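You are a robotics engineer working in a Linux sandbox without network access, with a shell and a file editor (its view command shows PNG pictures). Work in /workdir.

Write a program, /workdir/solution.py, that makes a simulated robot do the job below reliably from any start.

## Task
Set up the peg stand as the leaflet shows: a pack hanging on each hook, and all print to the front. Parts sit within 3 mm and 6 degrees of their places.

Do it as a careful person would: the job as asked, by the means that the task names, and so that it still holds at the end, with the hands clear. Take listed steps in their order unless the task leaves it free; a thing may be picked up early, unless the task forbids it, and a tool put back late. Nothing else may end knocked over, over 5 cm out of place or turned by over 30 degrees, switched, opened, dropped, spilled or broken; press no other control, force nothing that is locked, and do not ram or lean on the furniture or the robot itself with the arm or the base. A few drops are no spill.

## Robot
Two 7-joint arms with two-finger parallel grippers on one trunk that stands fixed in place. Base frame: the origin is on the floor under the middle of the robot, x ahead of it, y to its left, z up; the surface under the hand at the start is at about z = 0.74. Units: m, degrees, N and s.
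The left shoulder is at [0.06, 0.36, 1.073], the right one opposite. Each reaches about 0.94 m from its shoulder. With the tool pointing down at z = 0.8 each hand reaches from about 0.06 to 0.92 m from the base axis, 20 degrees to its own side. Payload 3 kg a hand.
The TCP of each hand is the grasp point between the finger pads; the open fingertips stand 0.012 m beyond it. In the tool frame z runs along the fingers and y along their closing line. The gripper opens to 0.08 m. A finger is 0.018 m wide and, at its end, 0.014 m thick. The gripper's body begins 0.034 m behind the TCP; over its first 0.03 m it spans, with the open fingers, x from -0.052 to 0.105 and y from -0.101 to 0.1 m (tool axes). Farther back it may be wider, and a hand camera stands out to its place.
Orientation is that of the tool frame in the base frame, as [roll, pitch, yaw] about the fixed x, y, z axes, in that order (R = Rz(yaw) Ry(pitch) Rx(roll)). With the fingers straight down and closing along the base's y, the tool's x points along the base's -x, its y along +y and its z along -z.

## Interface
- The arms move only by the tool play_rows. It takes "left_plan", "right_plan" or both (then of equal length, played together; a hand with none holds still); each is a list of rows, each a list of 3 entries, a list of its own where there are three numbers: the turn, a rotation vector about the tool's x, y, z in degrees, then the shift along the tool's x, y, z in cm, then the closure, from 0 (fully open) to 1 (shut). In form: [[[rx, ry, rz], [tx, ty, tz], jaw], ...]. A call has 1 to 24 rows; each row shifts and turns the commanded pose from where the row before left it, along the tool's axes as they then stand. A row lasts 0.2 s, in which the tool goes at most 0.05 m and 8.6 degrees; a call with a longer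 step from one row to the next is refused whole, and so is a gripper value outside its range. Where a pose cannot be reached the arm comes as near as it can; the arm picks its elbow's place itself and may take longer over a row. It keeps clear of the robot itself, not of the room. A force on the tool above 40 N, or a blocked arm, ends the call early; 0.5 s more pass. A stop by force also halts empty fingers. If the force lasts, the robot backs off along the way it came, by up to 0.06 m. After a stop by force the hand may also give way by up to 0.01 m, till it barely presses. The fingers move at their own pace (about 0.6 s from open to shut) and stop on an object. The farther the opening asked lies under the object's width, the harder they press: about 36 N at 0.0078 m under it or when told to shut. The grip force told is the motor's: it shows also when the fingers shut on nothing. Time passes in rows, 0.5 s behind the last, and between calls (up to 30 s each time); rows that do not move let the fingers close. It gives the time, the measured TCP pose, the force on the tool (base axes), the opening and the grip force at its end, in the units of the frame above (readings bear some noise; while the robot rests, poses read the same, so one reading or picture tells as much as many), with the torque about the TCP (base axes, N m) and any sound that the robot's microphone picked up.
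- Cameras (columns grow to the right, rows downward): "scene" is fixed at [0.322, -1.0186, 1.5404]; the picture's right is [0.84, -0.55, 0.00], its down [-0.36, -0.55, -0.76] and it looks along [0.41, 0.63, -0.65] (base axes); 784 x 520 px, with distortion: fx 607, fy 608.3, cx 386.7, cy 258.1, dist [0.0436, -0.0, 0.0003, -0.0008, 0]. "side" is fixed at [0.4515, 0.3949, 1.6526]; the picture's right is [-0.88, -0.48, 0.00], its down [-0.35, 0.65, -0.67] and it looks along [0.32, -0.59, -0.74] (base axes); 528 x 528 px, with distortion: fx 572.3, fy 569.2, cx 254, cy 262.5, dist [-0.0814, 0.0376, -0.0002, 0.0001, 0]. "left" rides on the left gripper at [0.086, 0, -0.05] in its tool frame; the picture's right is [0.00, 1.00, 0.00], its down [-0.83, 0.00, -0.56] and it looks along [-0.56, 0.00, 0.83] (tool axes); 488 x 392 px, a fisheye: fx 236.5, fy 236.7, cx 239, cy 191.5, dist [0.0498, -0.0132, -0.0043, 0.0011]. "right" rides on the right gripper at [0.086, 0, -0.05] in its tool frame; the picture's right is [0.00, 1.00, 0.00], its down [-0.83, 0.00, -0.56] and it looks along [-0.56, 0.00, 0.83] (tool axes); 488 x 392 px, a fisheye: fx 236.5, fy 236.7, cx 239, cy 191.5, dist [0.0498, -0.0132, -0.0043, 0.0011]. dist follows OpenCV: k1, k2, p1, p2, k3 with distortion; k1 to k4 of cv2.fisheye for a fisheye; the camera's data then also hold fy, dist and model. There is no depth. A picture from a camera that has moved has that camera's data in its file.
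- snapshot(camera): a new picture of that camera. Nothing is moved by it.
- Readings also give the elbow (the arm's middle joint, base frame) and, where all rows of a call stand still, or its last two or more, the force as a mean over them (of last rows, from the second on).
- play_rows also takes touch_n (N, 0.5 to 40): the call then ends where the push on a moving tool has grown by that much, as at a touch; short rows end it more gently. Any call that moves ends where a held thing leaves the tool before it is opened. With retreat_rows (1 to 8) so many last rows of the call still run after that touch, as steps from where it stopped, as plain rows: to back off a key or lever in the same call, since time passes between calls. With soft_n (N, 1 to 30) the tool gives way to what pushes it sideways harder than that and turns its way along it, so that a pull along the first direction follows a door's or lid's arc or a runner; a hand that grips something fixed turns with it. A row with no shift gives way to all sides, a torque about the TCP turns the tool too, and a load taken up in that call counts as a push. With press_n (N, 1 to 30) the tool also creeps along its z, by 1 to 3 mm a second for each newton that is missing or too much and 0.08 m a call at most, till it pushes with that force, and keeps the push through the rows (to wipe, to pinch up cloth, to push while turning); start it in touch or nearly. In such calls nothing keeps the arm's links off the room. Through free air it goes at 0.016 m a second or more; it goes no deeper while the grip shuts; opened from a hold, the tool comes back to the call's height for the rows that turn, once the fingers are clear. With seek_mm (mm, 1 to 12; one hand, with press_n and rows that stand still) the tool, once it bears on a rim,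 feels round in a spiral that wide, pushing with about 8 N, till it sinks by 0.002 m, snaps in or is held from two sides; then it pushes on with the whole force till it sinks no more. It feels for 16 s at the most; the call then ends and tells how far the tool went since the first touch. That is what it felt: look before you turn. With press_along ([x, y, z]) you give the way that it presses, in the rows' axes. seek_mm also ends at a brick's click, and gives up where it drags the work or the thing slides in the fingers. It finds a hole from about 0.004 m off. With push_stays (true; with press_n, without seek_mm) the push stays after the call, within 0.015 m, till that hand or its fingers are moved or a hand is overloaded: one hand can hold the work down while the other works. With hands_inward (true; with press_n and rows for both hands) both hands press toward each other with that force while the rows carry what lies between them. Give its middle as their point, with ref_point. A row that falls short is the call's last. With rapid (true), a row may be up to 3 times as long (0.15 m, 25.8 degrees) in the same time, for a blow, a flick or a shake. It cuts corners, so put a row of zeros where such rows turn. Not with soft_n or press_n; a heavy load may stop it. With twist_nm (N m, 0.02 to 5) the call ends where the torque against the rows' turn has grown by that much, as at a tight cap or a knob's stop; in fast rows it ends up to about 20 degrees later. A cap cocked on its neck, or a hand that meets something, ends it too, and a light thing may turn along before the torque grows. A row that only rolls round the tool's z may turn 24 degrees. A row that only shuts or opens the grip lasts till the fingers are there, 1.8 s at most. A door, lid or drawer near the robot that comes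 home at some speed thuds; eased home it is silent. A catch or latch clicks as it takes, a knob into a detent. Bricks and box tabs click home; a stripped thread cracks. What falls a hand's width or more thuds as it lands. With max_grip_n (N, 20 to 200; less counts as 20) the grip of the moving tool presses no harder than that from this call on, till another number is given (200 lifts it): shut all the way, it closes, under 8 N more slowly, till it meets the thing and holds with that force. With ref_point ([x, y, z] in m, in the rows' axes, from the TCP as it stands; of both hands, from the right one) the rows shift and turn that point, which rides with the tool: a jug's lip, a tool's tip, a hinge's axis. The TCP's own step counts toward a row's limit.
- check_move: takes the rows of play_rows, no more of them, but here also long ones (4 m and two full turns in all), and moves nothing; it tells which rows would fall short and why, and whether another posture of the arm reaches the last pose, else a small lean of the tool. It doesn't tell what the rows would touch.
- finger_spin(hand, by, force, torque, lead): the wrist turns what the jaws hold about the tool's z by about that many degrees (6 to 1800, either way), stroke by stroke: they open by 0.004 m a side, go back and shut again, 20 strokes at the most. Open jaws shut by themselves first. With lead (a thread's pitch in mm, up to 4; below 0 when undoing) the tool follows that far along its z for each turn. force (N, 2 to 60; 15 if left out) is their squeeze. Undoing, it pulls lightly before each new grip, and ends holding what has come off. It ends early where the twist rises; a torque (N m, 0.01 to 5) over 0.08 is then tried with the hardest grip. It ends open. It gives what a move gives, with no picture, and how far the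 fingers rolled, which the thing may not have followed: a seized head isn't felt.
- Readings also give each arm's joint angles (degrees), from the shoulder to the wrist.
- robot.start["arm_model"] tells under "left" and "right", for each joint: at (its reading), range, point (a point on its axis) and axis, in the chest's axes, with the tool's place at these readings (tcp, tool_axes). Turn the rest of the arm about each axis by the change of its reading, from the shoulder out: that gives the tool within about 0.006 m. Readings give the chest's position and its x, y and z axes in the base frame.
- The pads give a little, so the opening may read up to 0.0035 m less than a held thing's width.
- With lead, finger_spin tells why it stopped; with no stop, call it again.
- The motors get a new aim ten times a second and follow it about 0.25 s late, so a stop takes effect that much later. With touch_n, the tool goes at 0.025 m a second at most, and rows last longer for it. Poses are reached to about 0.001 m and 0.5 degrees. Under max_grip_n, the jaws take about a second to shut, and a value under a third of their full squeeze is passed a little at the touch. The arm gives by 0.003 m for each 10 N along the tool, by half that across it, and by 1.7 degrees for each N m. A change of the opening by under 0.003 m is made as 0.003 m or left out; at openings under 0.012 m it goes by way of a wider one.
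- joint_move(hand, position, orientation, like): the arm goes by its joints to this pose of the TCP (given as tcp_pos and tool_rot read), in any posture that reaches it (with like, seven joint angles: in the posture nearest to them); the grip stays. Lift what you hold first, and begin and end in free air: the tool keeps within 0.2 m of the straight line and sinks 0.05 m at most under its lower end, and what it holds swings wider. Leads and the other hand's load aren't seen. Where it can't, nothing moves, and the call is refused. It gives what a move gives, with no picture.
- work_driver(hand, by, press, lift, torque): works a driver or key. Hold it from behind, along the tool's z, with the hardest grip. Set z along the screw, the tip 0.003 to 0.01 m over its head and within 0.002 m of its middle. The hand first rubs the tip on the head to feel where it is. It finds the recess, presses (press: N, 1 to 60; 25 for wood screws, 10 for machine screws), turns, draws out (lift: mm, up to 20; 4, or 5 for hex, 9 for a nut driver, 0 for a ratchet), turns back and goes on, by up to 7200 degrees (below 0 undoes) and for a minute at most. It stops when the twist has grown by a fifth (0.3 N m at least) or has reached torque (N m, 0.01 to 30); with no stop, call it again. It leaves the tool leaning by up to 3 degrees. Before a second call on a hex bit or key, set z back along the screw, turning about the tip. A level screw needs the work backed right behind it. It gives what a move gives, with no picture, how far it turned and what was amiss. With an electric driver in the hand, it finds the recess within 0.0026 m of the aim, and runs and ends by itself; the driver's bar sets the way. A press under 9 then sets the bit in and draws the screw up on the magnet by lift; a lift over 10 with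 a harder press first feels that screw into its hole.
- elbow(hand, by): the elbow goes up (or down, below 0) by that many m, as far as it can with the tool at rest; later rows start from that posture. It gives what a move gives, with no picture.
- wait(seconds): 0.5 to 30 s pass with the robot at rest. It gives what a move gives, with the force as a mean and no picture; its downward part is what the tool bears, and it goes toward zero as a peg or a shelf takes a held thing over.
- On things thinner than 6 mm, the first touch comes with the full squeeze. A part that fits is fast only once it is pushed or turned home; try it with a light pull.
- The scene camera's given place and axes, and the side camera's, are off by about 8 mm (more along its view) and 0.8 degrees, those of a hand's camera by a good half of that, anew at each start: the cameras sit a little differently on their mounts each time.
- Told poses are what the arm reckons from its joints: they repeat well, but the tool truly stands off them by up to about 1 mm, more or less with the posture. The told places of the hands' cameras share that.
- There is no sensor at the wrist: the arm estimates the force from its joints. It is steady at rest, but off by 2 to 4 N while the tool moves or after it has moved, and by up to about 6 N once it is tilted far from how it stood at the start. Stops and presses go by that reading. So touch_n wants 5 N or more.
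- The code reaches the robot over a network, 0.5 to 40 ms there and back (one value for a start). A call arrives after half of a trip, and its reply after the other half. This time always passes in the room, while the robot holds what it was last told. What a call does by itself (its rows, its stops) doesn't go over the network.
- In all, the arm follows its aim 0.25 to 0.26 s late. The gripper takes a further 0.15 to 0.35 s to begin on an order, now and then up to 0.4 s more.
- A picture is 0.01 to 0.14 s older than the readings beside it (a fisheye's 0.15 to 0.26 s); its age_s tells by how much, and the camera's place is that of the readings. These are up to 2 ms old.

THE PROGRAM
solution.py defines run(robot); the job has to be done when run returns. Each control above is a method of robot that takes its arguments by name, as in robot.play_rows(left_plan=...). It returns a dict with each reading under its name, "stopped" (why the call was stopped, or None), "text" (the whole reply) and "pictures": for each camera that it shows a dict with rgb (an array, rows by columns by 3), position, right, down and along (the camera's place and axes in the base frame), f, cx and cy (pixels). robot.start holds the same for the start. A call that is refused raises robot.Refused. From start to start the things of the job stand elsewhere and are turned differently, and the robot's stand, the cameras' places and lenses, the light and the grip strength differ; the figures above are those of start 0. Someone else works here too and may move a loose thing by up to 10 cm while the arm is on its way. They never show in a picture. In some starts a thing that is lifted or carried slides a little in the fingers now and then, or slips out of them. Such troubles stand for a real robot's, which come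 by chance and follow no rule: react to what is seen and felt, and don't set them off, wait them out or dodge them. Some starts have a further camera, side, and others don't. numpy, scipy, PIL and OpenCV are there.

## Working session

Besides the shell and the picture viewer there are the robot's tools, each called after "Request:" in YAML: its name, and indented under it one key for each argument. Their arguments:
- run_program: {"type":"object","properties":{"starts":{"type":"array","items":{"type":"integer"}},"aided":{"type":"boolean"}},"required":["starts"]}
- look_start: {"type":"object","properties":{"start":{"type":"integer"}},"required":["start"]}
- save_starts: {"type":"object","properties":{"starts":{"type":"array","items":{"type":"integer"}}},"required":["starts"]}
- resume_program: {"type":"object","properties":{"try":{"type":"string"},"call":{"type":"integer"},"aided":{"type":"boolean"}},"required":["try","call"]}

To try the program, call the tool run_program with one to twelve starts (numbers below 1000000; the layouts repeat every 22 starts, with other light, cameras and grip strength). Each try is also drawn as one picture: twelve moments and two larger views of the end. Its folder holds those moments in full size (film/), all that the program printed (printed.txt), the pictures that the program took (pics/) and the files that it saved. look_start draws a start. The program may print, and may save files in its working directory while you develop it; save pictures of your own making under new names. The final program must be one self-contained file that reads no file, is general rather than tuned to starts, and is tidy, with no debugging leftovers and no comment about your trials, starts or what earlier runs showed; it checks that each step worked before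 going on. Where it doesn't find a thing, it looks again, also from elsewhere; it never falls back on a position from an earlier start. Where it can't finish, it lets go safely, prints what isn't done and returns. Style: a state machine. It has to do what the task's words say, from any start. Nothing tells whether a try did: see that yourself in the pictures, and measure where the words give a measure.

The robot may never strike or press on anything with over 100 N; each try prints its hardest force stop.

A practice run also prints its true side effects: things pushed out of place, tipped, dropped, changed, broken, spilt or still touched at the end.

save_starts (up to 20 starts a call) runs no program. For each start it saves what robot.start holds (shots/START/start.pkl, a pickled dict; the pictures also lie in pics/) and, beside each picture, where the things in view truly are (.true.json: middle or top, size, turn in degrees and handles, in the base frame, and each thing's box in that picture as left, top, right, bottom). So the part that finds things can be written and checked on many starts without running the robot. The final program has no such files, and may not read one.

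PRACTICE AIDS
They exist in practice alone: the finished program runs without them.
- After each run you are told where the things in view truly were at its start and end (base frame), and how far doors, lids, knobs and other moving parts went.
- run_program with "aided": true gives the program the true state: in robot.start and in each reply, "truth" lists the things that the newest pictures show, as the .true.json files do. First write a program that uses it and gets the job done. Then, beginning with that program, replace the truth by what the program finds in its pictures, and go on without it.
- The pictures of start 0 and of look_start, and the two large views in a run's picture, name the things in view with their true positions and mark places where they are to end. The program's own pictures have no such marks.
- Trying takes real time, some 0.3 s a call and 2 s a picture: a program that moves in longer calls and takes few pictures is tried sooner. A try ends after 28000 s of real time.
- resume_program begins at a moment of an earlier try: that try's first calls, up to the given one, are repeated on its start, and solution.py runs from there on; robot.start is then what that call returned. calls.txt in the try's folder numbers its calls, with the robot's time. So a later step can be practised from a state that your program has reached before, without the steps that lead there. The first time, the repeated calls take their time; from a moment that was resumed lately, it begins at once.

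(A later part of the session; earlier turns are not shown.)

```bash
cd /workdir && cat src/f_planner.py
```

```text
# ---------------------------------------------------------------- grasps

# pose: the hand in the thing's axes; width: of the thing there; opening: of the jaws before and after
Grasp = namedtuple("Grasp", "pose width opening cost")


def grasps_of(shape, closing, width, opening, spots, cost=0.0):
    """Grasps that close along an axis, from (TCP in mm, turn of the hand from above about that axis)."""
    first = Z if closing is not Z else -X
    pad = np.array(list(itertools.product(np.linspace(-8, 8, 9), (-1, 1), np.linspace(-9, 11.5, 11))))
    found = []
    for (place, angle), roll in itertools.product(spots, (1, -1)):
        way = -turn(closing * angle * DEG) @ first
        hand = pose(np.column_stack([np.cross(roll * closing, way), roll * closing, way]), np.array(place) * MM)
        touching = shape.blocks.contain(transform(hand, pad * [1, width / 2 - 0.3, 1] * MM)).mean()
        if touching > 0.04 and hand_boxes((width + 3) * MM).at(hand).clearance(shape.solid)[0] > 0.3 * MM:
            found.append(Grasp(hand, width * MM, opening * MM, cost + 1.2 * ramp(touching, 0.35, 0.04)))
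    return found


def leaning(x, y, z, degrees, back, axis):
    """A spot for grasps_of whose TCP lies so many mm short of the point x, y, z."""
    return np.array([x, y, z]) + back * turn(axis * degrees * DEG) @ Z, degrees


def cornered(height, degrees, axis):
    """A spot for grasps_of that puts the fingers' lowest corner at this height on the z axis."""
    corner = turn(axis * degrees * DEG) @ (FINGERTIP * Z - FINGER_HALF * np.sign(degrees) * np.cross(axis, Z))
    return height * Z + corner, degrees


def hook_grasps():
    tilts = (0, 10, -10, 20, -20, 30, -30, 40, -40, 50, -50, 60, -60)
    all_round = np.arange(-180, 180, 22.5)
    by_tab = [cornered(6.5, tilt, X) for tilt in tilts]
    by_half_tab = [(place + np.sign(tilt) * aside * -Y, tilt) for place, tilt in by_tab if abs(tilt) > 25 for aside in (4, 8)]
    return (grasps_of(HOOK, Y, 20, 34, [cornered(8.8, tilt, Y) for tilt in tilts])
            + grasps_of(HOOK, X, 6.6, 22, by_tab + by_half_tab)
            + grasps_of(HOOK, Y, 20, 32, [leaning(0, 0, z, tilt, back, Y) for z, back in ((-10, 7), (-10, 12), (10, 9))
                                          for tilt in all_round if abs(tilt) > 30], 0.3)
            + grasps_of(HOOK, X, 14.6, 26, [leaning(0, 0, -6, tilt, back, X) for back in (7, 14)
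                                            for tilt in all_round if 30 < abs(tilt) < 160], 0.3)
            + grasps_of(HOOK, Z, 49.5, 61, [leaning(-2.5, 0, -5, tilt, back, Z) for back in (7, 13)
                                            for tilt in all_round if abs(tilt) < 140], 0.8))


def pack_grasps(shape):
    broad = [leaning(x * np.sign(tilt), 0, z, tilt, 7, Y) for tilt in (0, 7, -7, 15, -15, -22, 30, -30, -38, 45, -45, 60, -60, 75, -75)
             for x, z in ((3, 75), (0, 73), (3, 60), (3, 42))]
    broad += [leaning(x * np.sign(tilt), 0, z, tilt, 7, Y) for tilt in (90, -90, 112, -112, 135, -135, 155, -155)
              for x, z in ((3, 65), (3, 42), (8, 42), (3, 16))]
    narrow = [leaning(0, -y * np.sign(tilt), z, tilt, 7, X) for tilt in (0, 22, -22, 45, -45, 65, -65, 90, -90, 115, -115, 140, -140)
              for y, z in ((0, 70), (10, 62), (10, 42), (10, 18)) if z > 20 or abs(tilt) > 80]
    return grasps_of(shape, Y, 45.2, 61, broad) + grasps_of(shape, X, 19.4, 36, narrow, 0.1)


def header_grasps():
    top = [((0, y, HEADER_HEIGHT - 6 + max(abs(tilt) - 22, 0) / 5), tilt)
           for y in (0, 25, -25, 50, -50, -70, 126, -126) for tilt in (0, 12, -12, 22, -22, 32, -32, 42, -42, 50)]
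    ends = [((0, side * 130, 35), -side * tilt) for side in (1, -1) for tilt in (60, 90, 120)]
    bottom = [((0, y, 6), 180 + tilt) for y in (100, -100) for tilt in (0, 30, -30)]
    flat = [((side * 10.6, y, 35), 90 + 90 * side) for side in (1, -1) for y in (75, -75, 105, -105)]
    pinches = grasps_of(HEADER, X, 4, 30, top) + grasps_of(HEADER, X, 4, 30, ends + bottom, 0.5)
    faces_middle = [grasp.pose[1, 0] * grasp.pose[1, 3] > -0.05 for grasp in pinches]
    return ([grasp._replace(cost=grasp.cost + 8 * abs(grasp.pose[1, 3]) + (not seen)) for grasp, seen in zip(pinches, faces_middle)]
            + grasps_of(HEADER, Z, HEADER_HEIGHT, 80, flat))


def leant(hands, lean):
    """Hand poses turned about their own TCP."""
    return pose(lean @ hands[..., :3, :3], hands[..., :3, 3])


# ---------------------------------------------------------------- planning

# way: the thing's poses from where it rests to where it is free; lean: how far the hand is askew to it
Site = namedtuple("Site", "kind way cost lean", defaults=[np.eye(3)])
Step = namedtuple("Step", "site arm grasp")

STAND_OFF = 0.06
LIFT = 42
SAFE_HEIGHT = TABLE_Z + 0.14
REGRASP_COST = 3.0
STEEPEST = 77


def crowding(gap, wanted, least):
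    return np.where(gap > least, ramp(gap, wanted, 0) ** 2 + 5 * ramp(gap, least + 4 * MM, least) ** 2, np.inf)


def lifted(frame, *heights):
    return [frame] + [moved(frame, Z * height * MM) for height in heights]


def threading(hanging, depth=PACK_AHEAD):
    """A pack's poses from hanging that far in front of the bar, along the prong and over its tip."""
    rise = HANG_HEIGHT - HOLE_MIDDLE
    return [hanging] + [hanging @ shift(depth - ahead, 0, rise + up)
                        for ahead, up in ((depth, 0), (max(depth, 54), 0), (PRONG_REACH, 2.9), (PRONG_REACH + 14, 2.9))]


class Planner:
    """Chooses grasps, places to change them, paths and places to look from."""

    def __init__(self, scene, arms):
        self.scene, self.arms = scene, arms
        self.grasps = {HOOK: hook_grasps(), HEADER: header_grasps()}
        self.grasps.update(dict.fromkeys(PACKS.values(), pack_grasps(PACKS["red"])))
        self.shunned = []

    # ---- sites

    def way_out(self, thing):
        slot = self.scene.hanging_slot(thing)
        if slot is None:
            return lifted(thing.pose, LIFT)
        depth = -(inverse(self.scene.frame.pose) @ thing.pose)[0, 3] / MM
        return [thing.pose] + threading(self.scene.pack_place(slot) @ shift(PACK_AHEAD - depth, 0, 0), depth)[1:]

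    def goals(self, thing, slot):
        scene = self.scene
        if thing in scene.hooks:
            return [Site("bar", lifted(scene.hook_place(slot), LIFT), 0.0)]
        if thing in scene.packs and not scene.hook_in(slot):
            return self.set_downs(thing, thing.shape.rests[:1])
        if thing in scene.packs:
            return [Site("prong", threading(scene.pack_place(slot)), 0.0)]
        return [Site("posts", lifted(scene.header_place() @ about(Y, -pitch), 22), 0.4 * pitch) for pitch in (0, 1, 2)]

    def origins(self, thing):
        """Where the thing is now. A hand that is short of reach or room may take it a little askew."""
        way = self.way_out(thing)
        if thing is self.scene.header:
            leans = [(thing.pose[:3, 1], angle) for angle in (3, 6, 9, 11, 13, 15) if thing.pose[2, 2] > 0.9]
        else:
            leans = [(axis, 9) for axis in (X, Y) if thing.middle[2] < TABLE_Z + 0.06 and thing in self.scene.packs]
        return [Site("origin", way, 0.0)] + [Site("origin", way, 0.25 * angle, turn(side * axis * angle * DEG))
                                             for axis, angle in leans for side in (1, -1)]

    def free_spots(self, thing, count):
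        """Roomy spots on the table, near the thing and the robot, and not near each other."""
        spots = self.scene.table.layers(np.zeros(1))[0, ::5, ::5].reshape(-1, 3)
        spots = spots[self.scene.table.margin(spots) > 0.085]
        solids = Boxes.join(other.solid for other in self.scene.known(thing))
        room = length(np.maximum(abs(solids.local(spots + 0.04 * Z)) - solids.halves[:, None], 0)).min(0)
        stretch = np.min([length(spots - arm.kinematics.shoulder) for arm in self.arms], axis=0)
        cost = (3 * ramp(room, 0.13, 0.03) + 2 * ramp(stretch, 0.66, 0.85) + 1.5 * length(spots - thing.middle)
                + ramp(self.scene.table.margin(spots), 0.14, 0.085) / 2)
        chosen = []
        for k in np.argsort(cost):
            if len(chosen) < count and all(length(spots[k] - spot) > 0.1 for spot, _ in chosen):
                chosen.append((spots[k], cost[k]))
        return chosen

    def set_downs(self, thing, rests, count=3):
        scene, sites = self.scene, []
        for spot, cost in self.free_spots(thing, count):
            sites += [Site("table", lifted(place, LIFT), cost / 2)
                      for place in resting_poses(thing.shape, [spot], rests=rests, step=30)]
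        if thing in scene.hooks and scene.rack.pose is not None:
            sites += [Site("rack", lifted(place, LIFT), 0.5) for place in scene.rack_places((-1, 0, 1))]
        solids = Boxes.join(other.solid for other in scene.known(thing) if other is not scene.rack)
        return [site for site in sites if thing.shape.solid.at(site.way[0]).clearance(solids)[0] > 0.015]

    def lay_downs(self, arm):
        """The best free places on the table for the held thing, tilted as it is now."""
        thing = arm.held
        height = thing.middle[2] - self.moving_parts(arm).at(arm.pose).lowest() + 2 * MM
        turns = about(Z, np.arange(0, 360, 45)) @ moved(thing.pose, -thing.middle)
        sites = [Site("table", lifted(place, LIFT), cost) for spot, cost in self.free_spots(thing, 5)
                 for place in moved(turns, spot + height * Z)]
        costs = self.costs_as_held(arm, sites)
        return [sites[k] for k in np.argsort(costs)[:5] if np.isfinite(costs[k])]

    def hand_overs(self, thing, upright):
        """Poses in the air over the table's near edge, between the arms."""
        near = self.scene.table.layers(np.zeros(1))[0, 0, 0, 0]
        turns = about(Z, [0]) if upright else np.array([
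            about(Z, yaw) @ about(Y, pitch) @ about(X, roll)
            for yaw in (0, 90, 180, 270) for pitch, roll in [(p, 0) for p in range(0, 360, 45)] + [(0, r) for r in (45, 90, -45, -90)]])
        places = [(near + x, y, TABLE_Z + z) for x, y, z in ((0.12, 0.03, 0.12), (0.12, 0.1, 0.2), (0.1, 0.0, 0.3))]
        poses = np.concatenate([moved(turns, place - transform(turns, thing.shape.middle[None])[:, 0]) for place in places])
        roomy = thing.shape.solid.at(poses).clearance(self.scene.obstacles(thing)) > 0.025
        return [Site("hand-over", [frame], 3 * (frame[2, 3] - TABLE_Z) + 0.5 * (1 - frame[2, 2])) for frame in poses[roomy]]

    # ---- costs

    def costs(self, arm, sites, grasps, obstacles):
        """For each site and grasp what speaks against it; infinite where it can't be done."""
        grips = np.array([grasp.pose for grasp in grasps])
        ways = np.array([[site.way[0], site.way[len(site.way) // 2], site.way[-1]] for site in sites])
        leans = np.array([site.lean for site in sites])
        hands = leant(ways[:, None] @ grips[None, :, None], leans[:, None, None]).reshape(-1, 3, 4, 4)
        hands = np.concatenate([hands, backed(hands[:, :1], STAND_OFF / 2), backed(hands[:, :1], STAND_OFF)], 1)
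        which = np.tile(np.arange(len(grasps)), len(sites))
        tilt = np.arccos(np.clip(-hands[:, 0, 2, 2], -1, 1)) / DEG
        sight = unit(-np.array([0.086, 0, -0.05])) @ hands[:, 0, 2, :3].T
        cost = np.where(arm.kinematics.may_reach(hands).all(1) & (tilt < STEEPEST), 0.3 * (tilt / 45) ** 2 + ramp(tilt, 60, STEEPEST)
                        + 0.6 * (1 + sight), np.inf)
        for opening in {grasp.opening for grasp in grasps}:
            for part, wanted, least, weight in ((finger_boxes(opening), 0.006, 0.5 * MM, 0.4), (HAND_BODY, 0.02, -2 * MM, 1.2)):
                live = np.nonzero(np.isfinite(cost) & (np.array([grasp.opening for grasp in grasps])[which] == opening))[0]
                gap = part.at(hands[live].reshape(-1, 4, 4)).clearance(obstacles, wanted)
                cost[live] += weight * crowding(gap.reshape(-1, 5).min(1), wanted, least)
        for k in (0, 2, 4):
            live = np.nonzero(np.isfinite(cost))[0]
            if len(live):
                joints, strain = arm.kinematics.solve(hands[live, k])
                gap = arm.kinematics.limbs(joints).clearance(obstacles)
                cost[live] += (strain + crowding(gap, 0.015, -4 * MM)) * (1 if k == 0 else 0.25)
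        for shy_arm, hand in self.shunned:
            if shy_arm is arm:
                cost += 2 * ((length(hands[:, 0, :3, 3] - hand[:3, 3]) < 0.02) & (angle_between(hands[:, 0], hand) < 18))
        return cost.reshape(len(sites), -1) + np.array([site.cost for site in sites])[:, None]

    def costs_as_held(self, arm, sites):
        """What speaks against putting the held thing at each site, as it now sits in the hand."""
        grasp = arm.grasp._replace(pose=inverse(arm.grip))
        return self.costs(arm, sites, [grasp], self.scene.obstacles(arm.held))[:, 0]

    def shun(self, thing, step):
        """Make the hand poses of a failed step dearer, so that another way is tried."""
        if step.site.kind in ("origin", "hand-over"):
            self.shunned.append((step.arm, leant(step.site.way[0] @ step.grasp.pose, step.site.lean)))
        if step.site.kind != "origin" and thing.carrier:
            self.shunned.append((thing.carrier, thing.carrier.carrying(step.site.way[0])))

    @staticmethod
    def hands_clash(grasp, grasps):
        """Which grasps of the second hand would come too near a first hand with this grasp."""
        first = Boxes.join(hand_boxes(grasp.opening).at(backed(grasp.pose, back)) for back in (0, 0.03))
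        poses = np.array([hand_boxes(other.opening).at(backed(other.pose, back)).poses for other in grasps for back in (0, 0.03)])
        gap = Boxes(poses, hand_boxes(0).halves).clearance(first).reshape(-1, 2).min(1)
        return np.where(gap > 0.005, ramp(gap, 0.03, 0), np.inf)

    # ---- the order of grasps

    def route(self, thing, goals):
        """The cheapest steps that bring a thing to one of the goals; each names the grasp taken there."""
        carrier = thing.carrier
        grasps = list(self.grasps[thing.shape])
        obstacles = self.scene.obstacles(thing)
        if carrier:
            grasps.append(carrier.grasp._replace(pose=inverse(carrier.grip)))
        own = np.array([grasp.cost for grasp in grasps])
        fit = np.array([0.0 if self.suits_goal(thing, grasp) else np.inf for grasp in grasps])
        finish = {arm: self.costs(arm, goals, grasps, obstacles) + fit for arm in self.arms}
        if carrier:
            own[-1] = np.inf
            reached = {(carrier, len(grasps) - 1): (0.0, [])}
        else:
            origins = self.origins(thing)
            reached = {(arm, g): (costs.min() + own[g], [Step(origins[costs.argmin()], arm, grasps[g])])
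                       for arm in self.arms for g, costs in enumerate(self.costs(arm, origins, grasps, obstacles).T)
                       if np.isfinite(costs.min())}
        stops, best, fresh = [], (np.inf, None), reached
        for depth in range(5):
            for (arm, g), (cost, steps) in fresh.items():
                goal = finish[arm][:, g].argmin()
                if cost + finish[arm][goal, g] < best[0]:
                    best = cost + finish[arm][goal, g], steps + [Step(goals[goal], arm, None)]
            least = min((cost for cost, _ in (reached if depth < 2 else fresh).values()), default=np.inf)
            if best[0] <= least + (1 + (depth == 1)) * REGRASP_COST + 2:
                break
            if depth < 2:
                sites = self.stops(thing, plain=depth == 0)
                if sites:
                    costs = {arm: self.costs(arm, sites, grasps, obstacles) for arm in self.arms}
                    stops += [(site, {arm: costs[arm][s] for arm in self.arms}) for s, site in enumerate(sites)]
            fresh = {state: way for state, way in self.extend(reached, stops, grasps, own).items()
                     if way[0] < reached.get(state, (np.inf,))[0]}
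            reached = reached | fresh
        return best[1]

    def suits_goal(self, thing, grasp):
        """The header is only put in from a grip at its middle, which keeps it level."""
        return thing is not self.scene.header or abs(grasp.pose[1, 3]) < 0.08 and abs(grasp.pose[0, 1]) > 0.99

    def stops(self, thing, plain):
        """Where the grasp can be changed: the plain ways, or the further ones."""
        if thing in self.scene.packs:
            return self.set_downs(thing, thing.shape.rests[:1]) if plain else self.set_downs(thing, thing.shape.rests[1:], 1)
        if thing is self.scene.header:
            upright = abs(thing.pose[2, 2]) > 0.9
            return self.hand_overs(thing, upright) if plain or upright else []
        return self.set_downs(thing, thing.shape.rests[2:], 1) if plain else self.hand_overs(thing, False)

    def extend(self, reached, stops, grasps, own):
        """All grasps that can be had by one more change, each with its cheapest steps."""
        further, clashes = {}, {}
        for site, costs in stops:
            arrivals = sorted(((cost + costs[arm][g], arm.side, g, arm, steps) for (arm, g), (cost, steps) in reached.items()
                               if np.isfinite(costs[arm][g])), key=lambda arrival: arrival[:3])
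            for cost, _, g, arm, steps in arrivals[:12 if site.kind == "hand-over" else 1]:
                options = {taker: costs[taker] + own + cost + REGRASP_COST for taker in self.arms}
                if site.kind == "hand-over":
                    if g not in clashes:
                        clashes[g] = self.hands_clash(grasps[g], grasps)
                    options = {arm.other: options[arm.other] + clashes[g]}
                for taker, totals in options.items():
                    for h in np.nonzero(np.isfinite(totals))[0]:
                        if totals[h] < further.get((taker, h), (np.inf,))[0]:
                            further[taker, h] = totals[h], steps + [Step(site, taker, grasps[h])]
        return further

    # ---- paths

    def moving_parts(self, arm):
        parts = [hand_boxes(arm.width)]
        return Boxes.join(parts + ([arm.held.shape.solid.at(arm.grip)] if arm.held else []))

    def surroundings(self, arm):
        return Boxes.join([self.scene.obstacles(arm.held), arm.other.solid])

    @staticmethod
    def corner_sets(start, goal, shoulder):
        """Lists of corners between two places: short and low ones first, then random ones."""
        sets = [[]]
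        for rise, style in itertools.product((0, 0.03, 0.07, 0.12, 0.18, 0.25), range(5)):
            a, b = (np.r_[end[:2], max(start[2], goal[2]) + rise] for end in (start, goal))
            inward = [end + unit((shoulder - end) * [1, 1, 0]) * 0.06 * (style - 2) for end in (a, b)]
            sets.append([[a, b], [a, np.r_[a[0], b[1:]], b], [a, np.r_[b[0], a[1:]], b], inward, inward][style])
        sets.sort(key=lambda corners: length(np.diff([start] + corners + [goal], axis=0)).sum())
        random = np.random.default_rng(0)
        return sets + [[end + random.normal(size=3) * [0.07, 0.1, 0.07] + [-0.05, 0, 0.1] for end in (start, goal)]
                       for _ in range(120)]

    def path(self, arm, goal):
        """Hand poses, close together, that lead to the goal clear of everything; None if there are none."""
        kinematics, start = arm.kinematics, arm.pose
        (end_joints,), _ = kinematics.solve(goal[None])
        parts, obstacles = self.moving_parts(arm), self.surroundings(arm)
        ends_turn = turn_vector(np.array([start, goal]) @ inverse(kinematics.forward(np.array([arm.joints, end_joints]))[0]))
        turning = max(angle_between(start, goal) * DEG, abs(end_joints - arm.joints)[6]) * 0.12
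        for corners in self.corner_sets(start[:3, 3], goal[:3, 3], kinematics.shoulder):
            places = np.array([start[:3, 3]] + corners + [goal[:3, 3]])
            legs = length(np.diff(places, axis=0)) + 1e-6
            shares = legs * ([0] + [1] * (len(legs) - 2) + [0] if corners else [1])
            shares /= shares.sum()
            counts = np.ceil(np.maximum(legs, shares * turning) / 0.015).astype(int) * ((legs > MM) | (shares > 0))
            along = np.concatenate([[0]] + [k + np.arange(1, n + 1) / n for k, n in enumerate(counts) if n])
            points = np.column_stack([np.interp(along, range(len(places)), column) for column in places.T])
            share = np.interp(along, range(len(places)), np.r_[0, np.cumsum(shares)])[:, None]
            seeds = arm.joints + share * (end_joints - arm.joints)
            hands = pose(turn(ends_turn[0] + share * (ends_turn[1] - ends_turn[0]))
                         @ kinematics.forward(seeds)[0][:, :3, :3], points)
            gone = np.interp(along, range(len(places)), np.r_[0, np.cumsum(np.maximum(legs, shares * turning))])
            from_ends = np.array([gone, gone[-1] - gone])
            if self.keeps_gap(parts.at(hands).clearance(obstacles), 0.018, from_ends) and self.stays_over_table(arm, hands):
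                joints, strain = kinematics.solve(hands, seeds)
                if ((np.isfinite(strain) | (from_ends.min(0) < 0.03)).all()
                        and self.keeps_gap(kinematics.limbs(joints).clearance(self.scene.obstacles(arm.held)), 0, from_ends)):
                    stops = (along % 1 == 0) | (np.arange(len(along)) % 2 == 0)
                    return list(hands[stops][1:])
        return None

    @staticmethod
    def keeps_gap(gaps, wanted, from_ends):
        """Whether the gaps along a path are as wanted; near an end, the gap that it has there will do."""
        at_ends = gaps[[0, -1], None] - 2 * MM + 0.18 * np.maximum(from_ends - 0.02, 0)
        return (gaps >= np.minimum(wanted, at_ends.min(0))).all()

    def stays_over_table(self, arm, hands):
        if not arm.held:
            return True
        margins = self.scene.table.margin(transform(hands @ arm.grip, arm.held.shape.middle[None])[:, 0])
        return margins.min() >= min(0.08, margins[0] - 0.01, margins[-1] - 0.01)

    # ---- places to look from

    def viewpoints(self, arm, points, distance, preference):
        """Hand poses that see these points, best first; preference costs the directions towards the camera."""
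        middle = points.mean(0)
        turns = np.array([tool((0, 0, 0), yaw, tilt) for yaw in range(0, 360, 20) for tilt in (-30, -10, 10, 28)])
        cameras = turns @ arm.camera.mount
        hands = np.concatenate([moved(turns, middle - cameras[:, :3, 2] * distance * scale - cameras[:, :3, 3])
                                for scale in (1, 1.35)])
        eyes = (hands @ arm.camera.mount)[:, :3, 3]
        obstacles = self.surroundings(arm)
        cost = arm.kinematics.solve(hands)[1] + preference(unit(eyes - middle)) + length(eyes - middle) / distance
        cost += 0.8 * length(hands[:, :3, 3] - arm.pose[:3, 3]) + angle_between(hands, arm.pose) / 400
        cost[(self.moving_parts(arm).at(hands).clearance(obstacles) < 0.035) | (hands[:, 2, 3] < SAFE_HEIGHT)] = np.inf
        for k in np.nonzero(np.isfinite(cost))[0]:
            cost[k] += 3 * (obstacles.entry(eyes[k], points - eyes[k]) < 0.85).mean()
        return [hands[k] for k in np.argsort(cost)[:6] if np.isfinite(cost[k])]
```

```bash
cd /workdir && cat src/e_scene.py src/b_shapes.py
```

```text
# ---------------------------------------------------------------- the room as it is known

STILL = spread_of(8, 0.6, 0.3, 6)
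FREE = spread_of(4, 4, 5, 5)
SURE = spread_of(2, 0.6, 0.15, 0.7)
ASTRAY = spread_of(45, 0, 0, 10)
CONVINCING = 0.6
OVER_FRAME = box((-110, 30), 150, (BASE_TOP, 280))

Fit = namedtuple("Fit", "merit pose edges_met", defaults=[0])


class Scene:
    """All things, where they are, and where they are to go."""

    def __init__(self):
        self.table = None
        self.frame, self.leaflet = Thing("frame", FRAME), Thing("leaflet", LEAFLET)
        self.header, self.holder, self.rack = Thing("header", HEADER), Thing("holder", HOLDER), Thing("rack", RACK)
        self.hooks = [Thing("hook", HOOK) for _ in range(3)]
        self.packs = [Thing(f"{colour} pack", PACKS[colour]) for colour in ("red", "blue", "yellow")]
        self.things = [self.frame, self.leaflet, self.holder, self.rack, self.header] + self.packs + self.hooks
        self.parts = self.hooks + self.packs + [self.header]

    def known(self, *but):
        return [thing for thing in self.things if thing.pose is not None and thing not in but]

    def obstacles(self, *but):
        """The table, whatever may stand beside it, and the known things."""
        corners = self.table.layers(np.zeros(1))[0][[0, -1], [0, -1]] / MM
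        (near, right, top), (far, left, _) = corners
        room = [box((near, far), (right, left), (0, top)), box((0, far), (left + 120, left + 500), (0, 2000))]
        return Boxes.join(room + [thing.solid for thing in self.known(*but)])

    def hook_place(self, slot):
        """Slots count from the left."""
        return self.frame.pose @ shift(0, (1 - slot) * HOOK_PITCH, BAR_TOP)

    def pack_place(self, slot):
        """A pack hangs square to its prong, which sags a little."""
        hook = self.hook_in(slot)
        side = (inverse(self.frame.pose) @ hook.pose)[1, 3] / MM if hook else (1 - slot) * HOOK_PITCH
        middle = shift(-PACK_AHEAD, side, BAR_TOP - PRONG_DROP - 0.6 - HANG_HEIGHT + PACK_HEIGHT / 2)
        return self.frame.pose @ middle @ about(Y, -PRONG_SAG) @ shift(0, 0, -PACK_HEIGHT / 2)

    def header_place(self):
        return self.frame.pose @ shift(0, 0, SLOT_FLOOR)

    def rack_places(self, pitches):
        seats = [self.rack.pose @ shift(0, k * RACK_PITCH, RACK_TOP) for k in pitches]
        return [seat @ about(Z, yaw) for seat in seats for yaw in (0, 180)]

    def hook_in(self, slot):
        return next((hook for hook in self.hooks if is_near(hook, self.hook_place(slot), 3, 6) and not hook.carrier), None)

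    def is_over_frame(self, thing):
        return thing in self.parts and OVER_FRAME.at(self.frame.pose).contain(thing.middle[None])[0]

    def hanging_slot(self, thing):
        """The slot on whose prong a pack is threaded, if any."""
        if thing in self.packs:
            for slot in range(3):
                x, y, z = (inverse(self.hook_place(slot)) @ thing.pose @ shift(0, 0, HOLE_MIDDLE))[:3, 3] / MM
                if -PRONG_REACH - 2 < x < 0 and abs(y) < 10 and abs(z + PRONG_DROP) < 12:
                    return slot
        return None

    def measure(self, priors, views, reach=4, calibrate=False):
        """Fit things to pictures. The frame may have been moved, and what it bears goes along with it."""
        frame, before = self.frame, self.frame.pose
        borne = [thing for thing in self.known(*priors) if self.is_over_frame(thing) and not thing.carrier]
        if frame in priors:
            frame.pose = self.settled(frame)
        met = fit_edges(priors, views, self.known(), reach, calibrate)
        if met.get(frame, 1) < 0.4:
            self.follow(frame, views, ASTRAY)
        for thing in borne:
            thing.pose = frame.pose @ inverse(before) @ thing.pose
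        return met

    def settled(self, thing):
        """The thing's pose put right on what it rests on; None if it is far from any rest."""
        rests = [moved(rest, Z * TABLE_Z) for rest in thing.shape.rests]
        if thing in self.parts:
            if self.is_over_frame(thing):
                rests = [moved(rest, Z * BASE_TOP * MM) for rest in rests]
            if thing not in self.packs:
                rests.append(pose(place=Z * (TABLE_Z + (HOLDER_FLOOR if thing is self.header else RACK_TOP) * MM)))
        rests = np.array(rests)
        tilts = swing(rests[:, 2, :3] @ thing.pose[:3, :3].T, Z)
        level = nudged(thing.pose, np.hstack([0 * tilts, tilts]), thing.middle)
        drops = rests[:, 2, 3] - level[:, 2, 3]
        misfit = np.hypot(length(tilts) / (15 * DEG), drops / (9 * MM)) + 9 * (rests[:, 2, :3] @ thing.pose[2, :3] < 0)
        best = misfit.argmin()
        return moved(level[best], Z * drops[best]) if misfit[best] < 1 or thing not in self.parts else None

    def _polish(self, thing, evidence, start, reach, may_flip=True):
        """The edge fit from a start, with its merit; one that rests properly is preferred to a free one."""
        thing.pose = start
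        if thing.carrier:
            trials = [(thing.carrier.clamped(start), thing.carrier.slack, 0.3)]
        else:
            trials = [(self.settled(thing), STILL, 0.15)] + [(start, FREE, 0)] * (thing in self.parts)
        results = []
        for thing.pose, freedom, bonus in trials:
            if thing.pose is not None:
                met = fit_edges({thing: freedom}, evidence.views, self.known(), reach)[thing]
                found = evidence.facing(thing.pose) if may_flip else thing.pose
                results.append(Fit(met + evidence.support(found) + bonus, found, met))
        return max(results, key=lambda fit: fit.merit)

    def follow(self, thing, views, spread):
        """Measure a thing that is about where it was; tell whether it is really there."""
        evidence, before = Evidence(thing.shape, views, self.known(thing), self.table), thing.pose
        options = 4 if thing in self.parts else 8, not (thing.carrier or self.is_over_frame(thing))
        best = self._polish(thing, evidence, before, *options)
        if best.edges_met < 0.8:
            far = self._polish(thing, evidence, evidence.climb(before[None], spread, tries=60)[0], *options)
            if far.merit > 1.12 * best.merit + 0.02 and (not thing.carrier or thing.carrier.may_hold(far.pose)):
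                best = far
        thing.pose = best.pose if best.merit > CONVINCING else before
        return best.merit > CONVINCING

    def drop_missing(self, views):
        """Forget the places of loose things that are no longer there; tell whether there were any."""
        missing = [thing for thing in self.known(self.frame, self.holder, self.rack) if not thing.carrier
                   and self.is_missing(thing, views) and not self.follow(thing, views, STILL)]
        for thing in missing:
            thing.lose()
        return bool(missing)

    def update(self, views):
        """Search the pictures for all things that are not known, or no longer where they were."""
        self.drop_missing(views)
        for thing in self.things:
            if thing is self.holder and thing.pose is None:
                self.find_full_holder(views)
            if thing.pose is None:
                self.find(thing, views)

    def find_full_holder(self, views):
        """The header and its holder hide much of each other, so they are first looked for as one."""
        both = Thing("full holder", FULL_HOLDER)
        if self.header.pose is None and self.find(both, views):
            self.holder.pose, self.header.pose = both.pose, both.pose @ shift(0, 0, HOLDER_FLOOR)

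    def is_in_sight(self, thing, views):
        """Whether some picture shows a good part of the thing."""
        seen, whole = (np.array([Evidence(thing.shape, [view], others).weigh(thing.pose[None])[1][0] for view in views])
                       for others in (self.known(thing), []))
        return (seen > np.maximum(0.3 * whole, 300)).any()

    def is_missing(self, thing, views):
        """Whether the thing's place is well in sight and plainly doesn't show it."""
        (score,), (seen,) = Evidence(thing.shape, views, self.known(thing)).weigh(thing.pose[None])
        return seen > 250 and score < -0.5 * seen

    def likely_poses(self, thing):
        """Seats in which the thing may be, apart from standing or lying somewhere."""
        seats = [] if thing.last_pose is None else [thing.last_pose]
        if thing in self.hooks and self.rack.pose is not None:
            seats += self.rack_places(np.linspace(-1.3, 1.3, 27))
        if thing is self.header and self.holder.pose is not None:
            seats.append(self.holder.pose @ shift(0, 0, HOLDER_FLOOR))
        if self.frame.pose is not None:
            if thing in self.hooks:
                seats += [self.frame.pose @ shift(0, y, BAR_TOP) for y in np.arange(-119, 120, 8.5)]
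            if thing in self.packs:
                seats += [self.pack_place(slot) @ shift(x, 0, 0) for slot in range(3) for x in (-15, 0, 15)]
            if thing is self.header:
                seats.append(self.header_place())
        return np.array(seats).reshape(-1, 4, 4)

    def find(self, thing, views):
        """Search the pictures for a thing in any pose; tell whether it was found."""
        shape, others = thing.shape, self.known(thing)
        evidence = Evidence(shape, views, others, self.table, doubt=0.05)
        tumbles = len(shape.rests) > 1
        bands = [([0.008, 0.025, 0.045], 4), ([0.07, 0.11, 0.16], 1)] if tumbles else [([0.005, shape.middle[2]], 3)]
        places = np.concatenate([evidence.peaks(self.table.layers(np.array(heights)), count) for heights, count in bands])
        floors = (TABLE_Z, TABLE_Z + BASE_TOP * MM) if tumbles else (TABLE_Z,)
        guesses = [resting_poses(shape, places, floors), self.likely_poses(thing)]
        reach = shape.radius / MM / 5
        best = self._refine(thing, evidence, np.concatenate(guesses),
                            spread_of(reach, 2, 4, 8) if tumbles else spread_of(reach, 0, 0, 8))
        if tumbles and best.merit < 1.2 and len(places):
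            turns = pose(Rotation.random(1200, random_state=1).as_matrix())
            anyhow = np.concatenate([moved(turns, place - transform(turns, shape.middle[None])[:, 0]) for place in places])
            best = max(best, self._refine(thing, evidence, anyhow, spread_of(reach, reach, 10, 10)), key=lambda fit: fit.merit)
        thing.pose = best.pose if best.merit > CONVINCING else None
        return thing.pose is not None

    def _refine(self, thing, evidence, guesses, spread):
        """The best fit that comes of some guesses and neither floats nor lies inside something else."""
        others, results = self.obstacles(thing), [Fit(0, None)]

        def gaps(poses):
            return abs(thing.shape.solid.at(poses).clearance(others))

        if thing in self.parts and len(guesses):
            guesses = guesses[gaps(guesses) < 12 * MM]
        if len(guesses):
            climbed = evidence.climb(evidence.best(guesses, 10), spread, stride=2)
            scores = evidence.weigh(climbed)[0]
            for candidate, score in zip(climbed[:4], scores):
                if score > max(0.6 * scores.max(), 70):
                    fit = self._polish(thing, evidence, candidate, 3 if thing in self.parts else 8)
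                    if thing not in self.parts or gaps(fit.pose)[0] < 4.5 * MM:
                        results.append(Fit(fit.merit * (score / scores.max()) ** 0.5, fit.pose))
        return max(results, key=lambda fit: fit.merit)


def is_near(thing, place, millimetres, degrees):
    return (thing.pose is not None and angle_between(thing.pose, place) < degrees
            and length(thing.middle - transform(place, thing.shape.middle[None])[0]) < millimetres * MM)


# ---------------------------------------------------------------- shapes

def scatter(count):
    """Evenly spread points in the square from -1 to 1."""
    steps = np.arange(count)[:, None] + 0.5
    return np.hstack([steps / count, steps * 0.6180339887 % 1]) * 2 - 1


class Shape:
    """A rigid shape with what is needed to find it: coloured surface points and edge points.

    parts: (box, colour or None if it varies); rods: (from, to, radius) in mm; prints: (box, colour) that recolour
    the surface inside them; rests: the turns in which it can stand or lie on a level top;
    flips: the turns that only its print gives away.
    """

    def __init__(self, parts, prints=(), rods=(), rod_colour=None, rests=(np.eye(4),), flips=(), spacing=2.0, points=500):
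        self.flips = np.array([np.eye(4), *flips])
        self.blocks = Boxes.join(part for part, _ in parts)
        self.shiny = Boxes.join(part for part, colour in parts if not colour)
        parts = parts + [(self._round_rod(*rod), rod_colour) for rod in rods]
        self.solid = Boxes.join(part for part, _ in parts)
        signs = np.array(list(itertools.product((-1, 1), repeat=3)))
        self.corners = transform(self.solid.poses, signs * self.solid.halves[:, None]).reshape(-1, 3)
        self.rests = np.array([moved(rest, -Z * min(transform(rest, self.corners)[:, 2].min(), 0)) for rest in rests])
        self._cover(parts, prints, points)
        self._outline(rods, spacing * MM)
        self.radius = length(self.corners - self.middle).max()

    @staticmethod
    def _round_rod(start, end, radius):
        start, end = np.array(start) * MM, np.array(end) * MM
        frame = pose(turn(swing(Z, unit(end - start))), (start + end) / 2)
        return box(0.7 * radius, 0.7 * radius, length(end - start) / 2 / MM, frame)

    def _cover(self, parts, prints, count):
        faces = [(frame, half, axis, side, colour) for (((frame,), (half,)), colour) in parts
                 for axis in range(3) for side in (-1, 1) if colour]
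        areas = [4 * half.prod() / half[axis] for _, half, axis, _, _ in faces]
        columns = []
        for (frame, half, axis, side, colour), area in zip(faces, areas):
            n = max(3, round(count * area / sum(areas)))
            across = sorted(set(range(3)) - {axis}, key=lambda k: -half[k])
            local = np.full((n, 3), float(side))
            local[:, across] = scatter(n)
            columns.append((transform(frame, local * half), np.tile(side * frame[:3, axis], (n, 1)),
                            np.full(n, area / n), np.full(n, colour, object)))
        points, normals, areas, colours = map(np.concatenate, zip(*columns))
        for region, colour in prints:
            colours[region.contain(points)] = colour
        bare = ~self.blocks.contain(points + 0.1 * MM * normals)
        self.points, self.normals, self.areas = points[bare], normals[bare], areas[bare]
        self.palette = sorted(set(colours[bare]))
        self.colours = np.array([self.palette.index(colour) for colour in colours[bare]])
        self.middle = np.average(self.points, axis=0, weights=self.areas)

    def _outline(self, rods, spacing):
        columns = []

        def along(start, end):
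            n = max(2, round(length(end - start) / spacing))
            return start + np.outer((np.arange(n) + 0.5) / n, end - start)

        def add(points, direction, outward, radius=0.0):
            columns.append((points, *(np.tile(way, (len(points), 1)) for way in (unit(direction), outward)),
                            np.full(len(points), radius)))

        for frame, half in zip(*self.blocks):
            for axis, u, v in itertools.product(range(3), (-1, 1), (-1, 1)):
                a, b, c = (frame[:3, (axis + k) % 3] * half[(axis + k) % 3] for k in range(3))
                middle = frame[:3, 3] + u * b + v * c
                points = along(middle - a, middle + a)
                filled = sum(self.blocks.contain(points + 0.1 * MM * (i * unit(b) + j * unit(c)))
                             for i in (-1, 1) for j in (-1, 1))
                add(points[filled == 1], a, u * unit(b) + v * unit(c))
        for start, end, radius in rods:
            start, end = np.array(start) * MM, np.array(end) * MM
            for side in (radius, -radius):
                add(along(start, end), end - start, np.zeros(3), side * MM)
        self.edge_points, self.edge_ways, self.edge_outwards, self.edge_radii = map(np.concatenate, zip(*columns))
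        self.spacing = spacing


HOOK_PITCH = 85
BASE_TOP = 12
BAR_TOP = 164
POST_TOP = 216
SLOT_FLOOR = 200.4
RACK_PITCH = 65
RACK_TOP = 50
PRONG_DROP = 21.8
PRONG_REACH = 67.5
PRONG_SAG = 1.2
PACK_HEIGHT = 106.2
HOLE_MIDDLE = 91.3
HANG_HEIGHT = 96.2
HOLE_TOP = 98.5
PACK_AHEAD = 35
HEADER_HALF = 140
HEADER_HEIGHT = 70
HOLDER_FLOOR = 6
HOLDER_TOP = 21

LYING = [about(Y, 90), about(Y, -90), about(X, 90), about(X, -90)]

FRAME = Shape(
    [(box((-110.4, 30), 150.2, (5.4, BASE_TOP)), "dark"), (box(3.1, 127.6, (136.3, BAR_TOP)), None)]
    + [(part, "dark") for side in (-1, 1) for part in (
        box(7.6, (127.6 * side, 146.8 * side), (BASE_TOP, SLOT_FLOOR)),
        box((2.3, 7.6), (127.6 * side, 146.8 * side), (SLOT_FLOOR, POST_TOP)),
        box((-7.6, -2.3), (127.6 * side, 146.8 * side), (SLOT_FLOOR, POST_TOP)),
        box(2.3, (140.5 * side, 146.8 * side), (SLOT_FLOOR, POST_TOP)))]
    + [(box(3, (10.9 * side, 16.5 * side), (BAR_TOP, 171.5), shift(0, k * HOOK_PITCH, 0)), "dark")
       for k in (-1, 0, 1) for side in (-1, 1)],
    spacing=2.5, points=1200)

RACK = Shape([(box(20, 105, (0, 5)), "brown"), (box(3, 90, (5, RACK_TOP)), "brown")], spacing=3)

HOOK = Shape(
    [(box(3.3, 9.8, (4.8, 19.8)), "white"), (box(7.3, 9.9, (0, 4.8)), "white"),
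     (box((-7.3, -3.5), 9.9, (-29.7, 0)), "white"), (box((3.4, 7.3), 9.9, (-19, 0)), "white")],
    rods=[((-7.3, 0, -PRONG_DROP), (-56, 0, -PRONG_DROP), 1.2), ((-56, 0, -PRONG_DROP), (-PRONG_REACH, 0, -18), 1.2)],
    rod_colour="label", rests=[np.eye(4), about(Y, -150), about(Y, 90)] + LYING[2:], spacing=1.2, points=450)

PACKS = {colour: Shape(
    [(box(9.7, 22.6, (0, 78.2)), colour), (box(1.1, 22.6, (78.2, 86.4)), colour), (box(1.1, 22.6, (HOLE_TOP, PACK_HEIGHT)), colour)]
    + [(part, colour) for side in (-1, 1) for part in (
        box(1.1, (7.9 * side, 22.6 * side), (86.4, HOLE_TOP)),
        box(1.1, (0, 10 * side), (0, 4.5), shift(0, 0, HOLE_TOP) @ about(X, -27 * side)))],
    prints=[(box((9.6, 11), 23, (0, 78.2)), "label")], rests=[np.eye(4)] + LYING, flips=[about(Z, 180)], points=700)
    for colour in ("red", "blue", "yellow")}


def header_board(bottom):
    """The header's part and its prints, with its lower edge at that height."""
    base = shift(0, 0, bottom)
    return ([(box(2, HEADER_HALF, (0, HEADER_HEIGHT), base), "pale")],
            [(box((-3, -1.9), HEADER_HALF, (0, HEADER_HEIGHT), base), "pink"), (box((-3, -1.9), 114, (39, 60), base), "title")])


HEADER = Shape(*header_board(0), rests=LYING[:2], spacing=3, points=1000,
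               flips=[about(Z, 180)] + [shift(0, 0, HEADER_HEIGHT) @ about(axis, 180) for axis in (X, Y)])

HOLDER_PARTS = [(box(15, 160, (0, HOLDER_FLOOR)), "brown")] + [
    (box((2.5 * side, 8 * side), 146, (HOLDER_FLOOR, HOLDER_TOP)), "brown") for side in (-1, 1)]
HOLDER = Shape(HOLDER_PARTS, spacing=4)
FULL_HOLDER = Shape(HOLDER_PARTS + header_board(HOLDER_FLOOR)[0], header_board(HOLDER_FLOOR)[1], spacing=4, points=1200)

LEAFLET = Shape([(box((0, 3), 210, (0, 300), shift(0, 0, 4) @ about(Y, 30)), "paper"), (box((0, 190), 210, (0, 3)), None)],
                spacing=8, points=900)

FINGERTIP = 12
FINGER_HALF = 9
HAND_BODY = Boxes.join([
    box(25, 102, (-46, -33)), box(33, 104, (-112, -46)), box((-55, -28), 24, (-100, -54)),
    box((28, 90), 14, (-95, -62)), box(22, 22, (-26, 2), shift(86, 0, -50) @ about(Y, -34.25)),
    box(45, 24, (-260, -112)), box(35, 35, (-260, -112)), box(24, 45, (-260, -112))])


def finger_boxes(width):
    """The fingers in the tool's frame, the jaws being that far apart."""
    inner = width / 2 / MM
    return Boxes.join(part for side in (-1, 1) for part in (
        box(FINGER_HALF, (side * inner, side * (inner + 14)), (-10, FINGERTIP)),
        box(10.5, (side * (inner + 1), side * (inner + 21)), (-22, -10)),
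        box(10.5, (side * (inner + 8), side * (inner + 28)), (-36, -22))))


def hand_boxes(width):
    return Boxes.join([finger_boxes(width), HAND_BODY])


class Thing:
    """A thing in the room; its pose is None while its place is not known."""

    def __init__(self, name, shape):
        self.name, self.shape = name, shape
        self.pose = self.last_pose = self.carrier = None

    def lose(self):
        if self.pose is not None:
            self.pose, self.last_pose = None, self.pose

    @property
    def middle(self):
        return transform(self.pose, self.shape.middle[None])[0]

    @property
    def solid(self):
        return self.shape.solid.at(self.pose)
```

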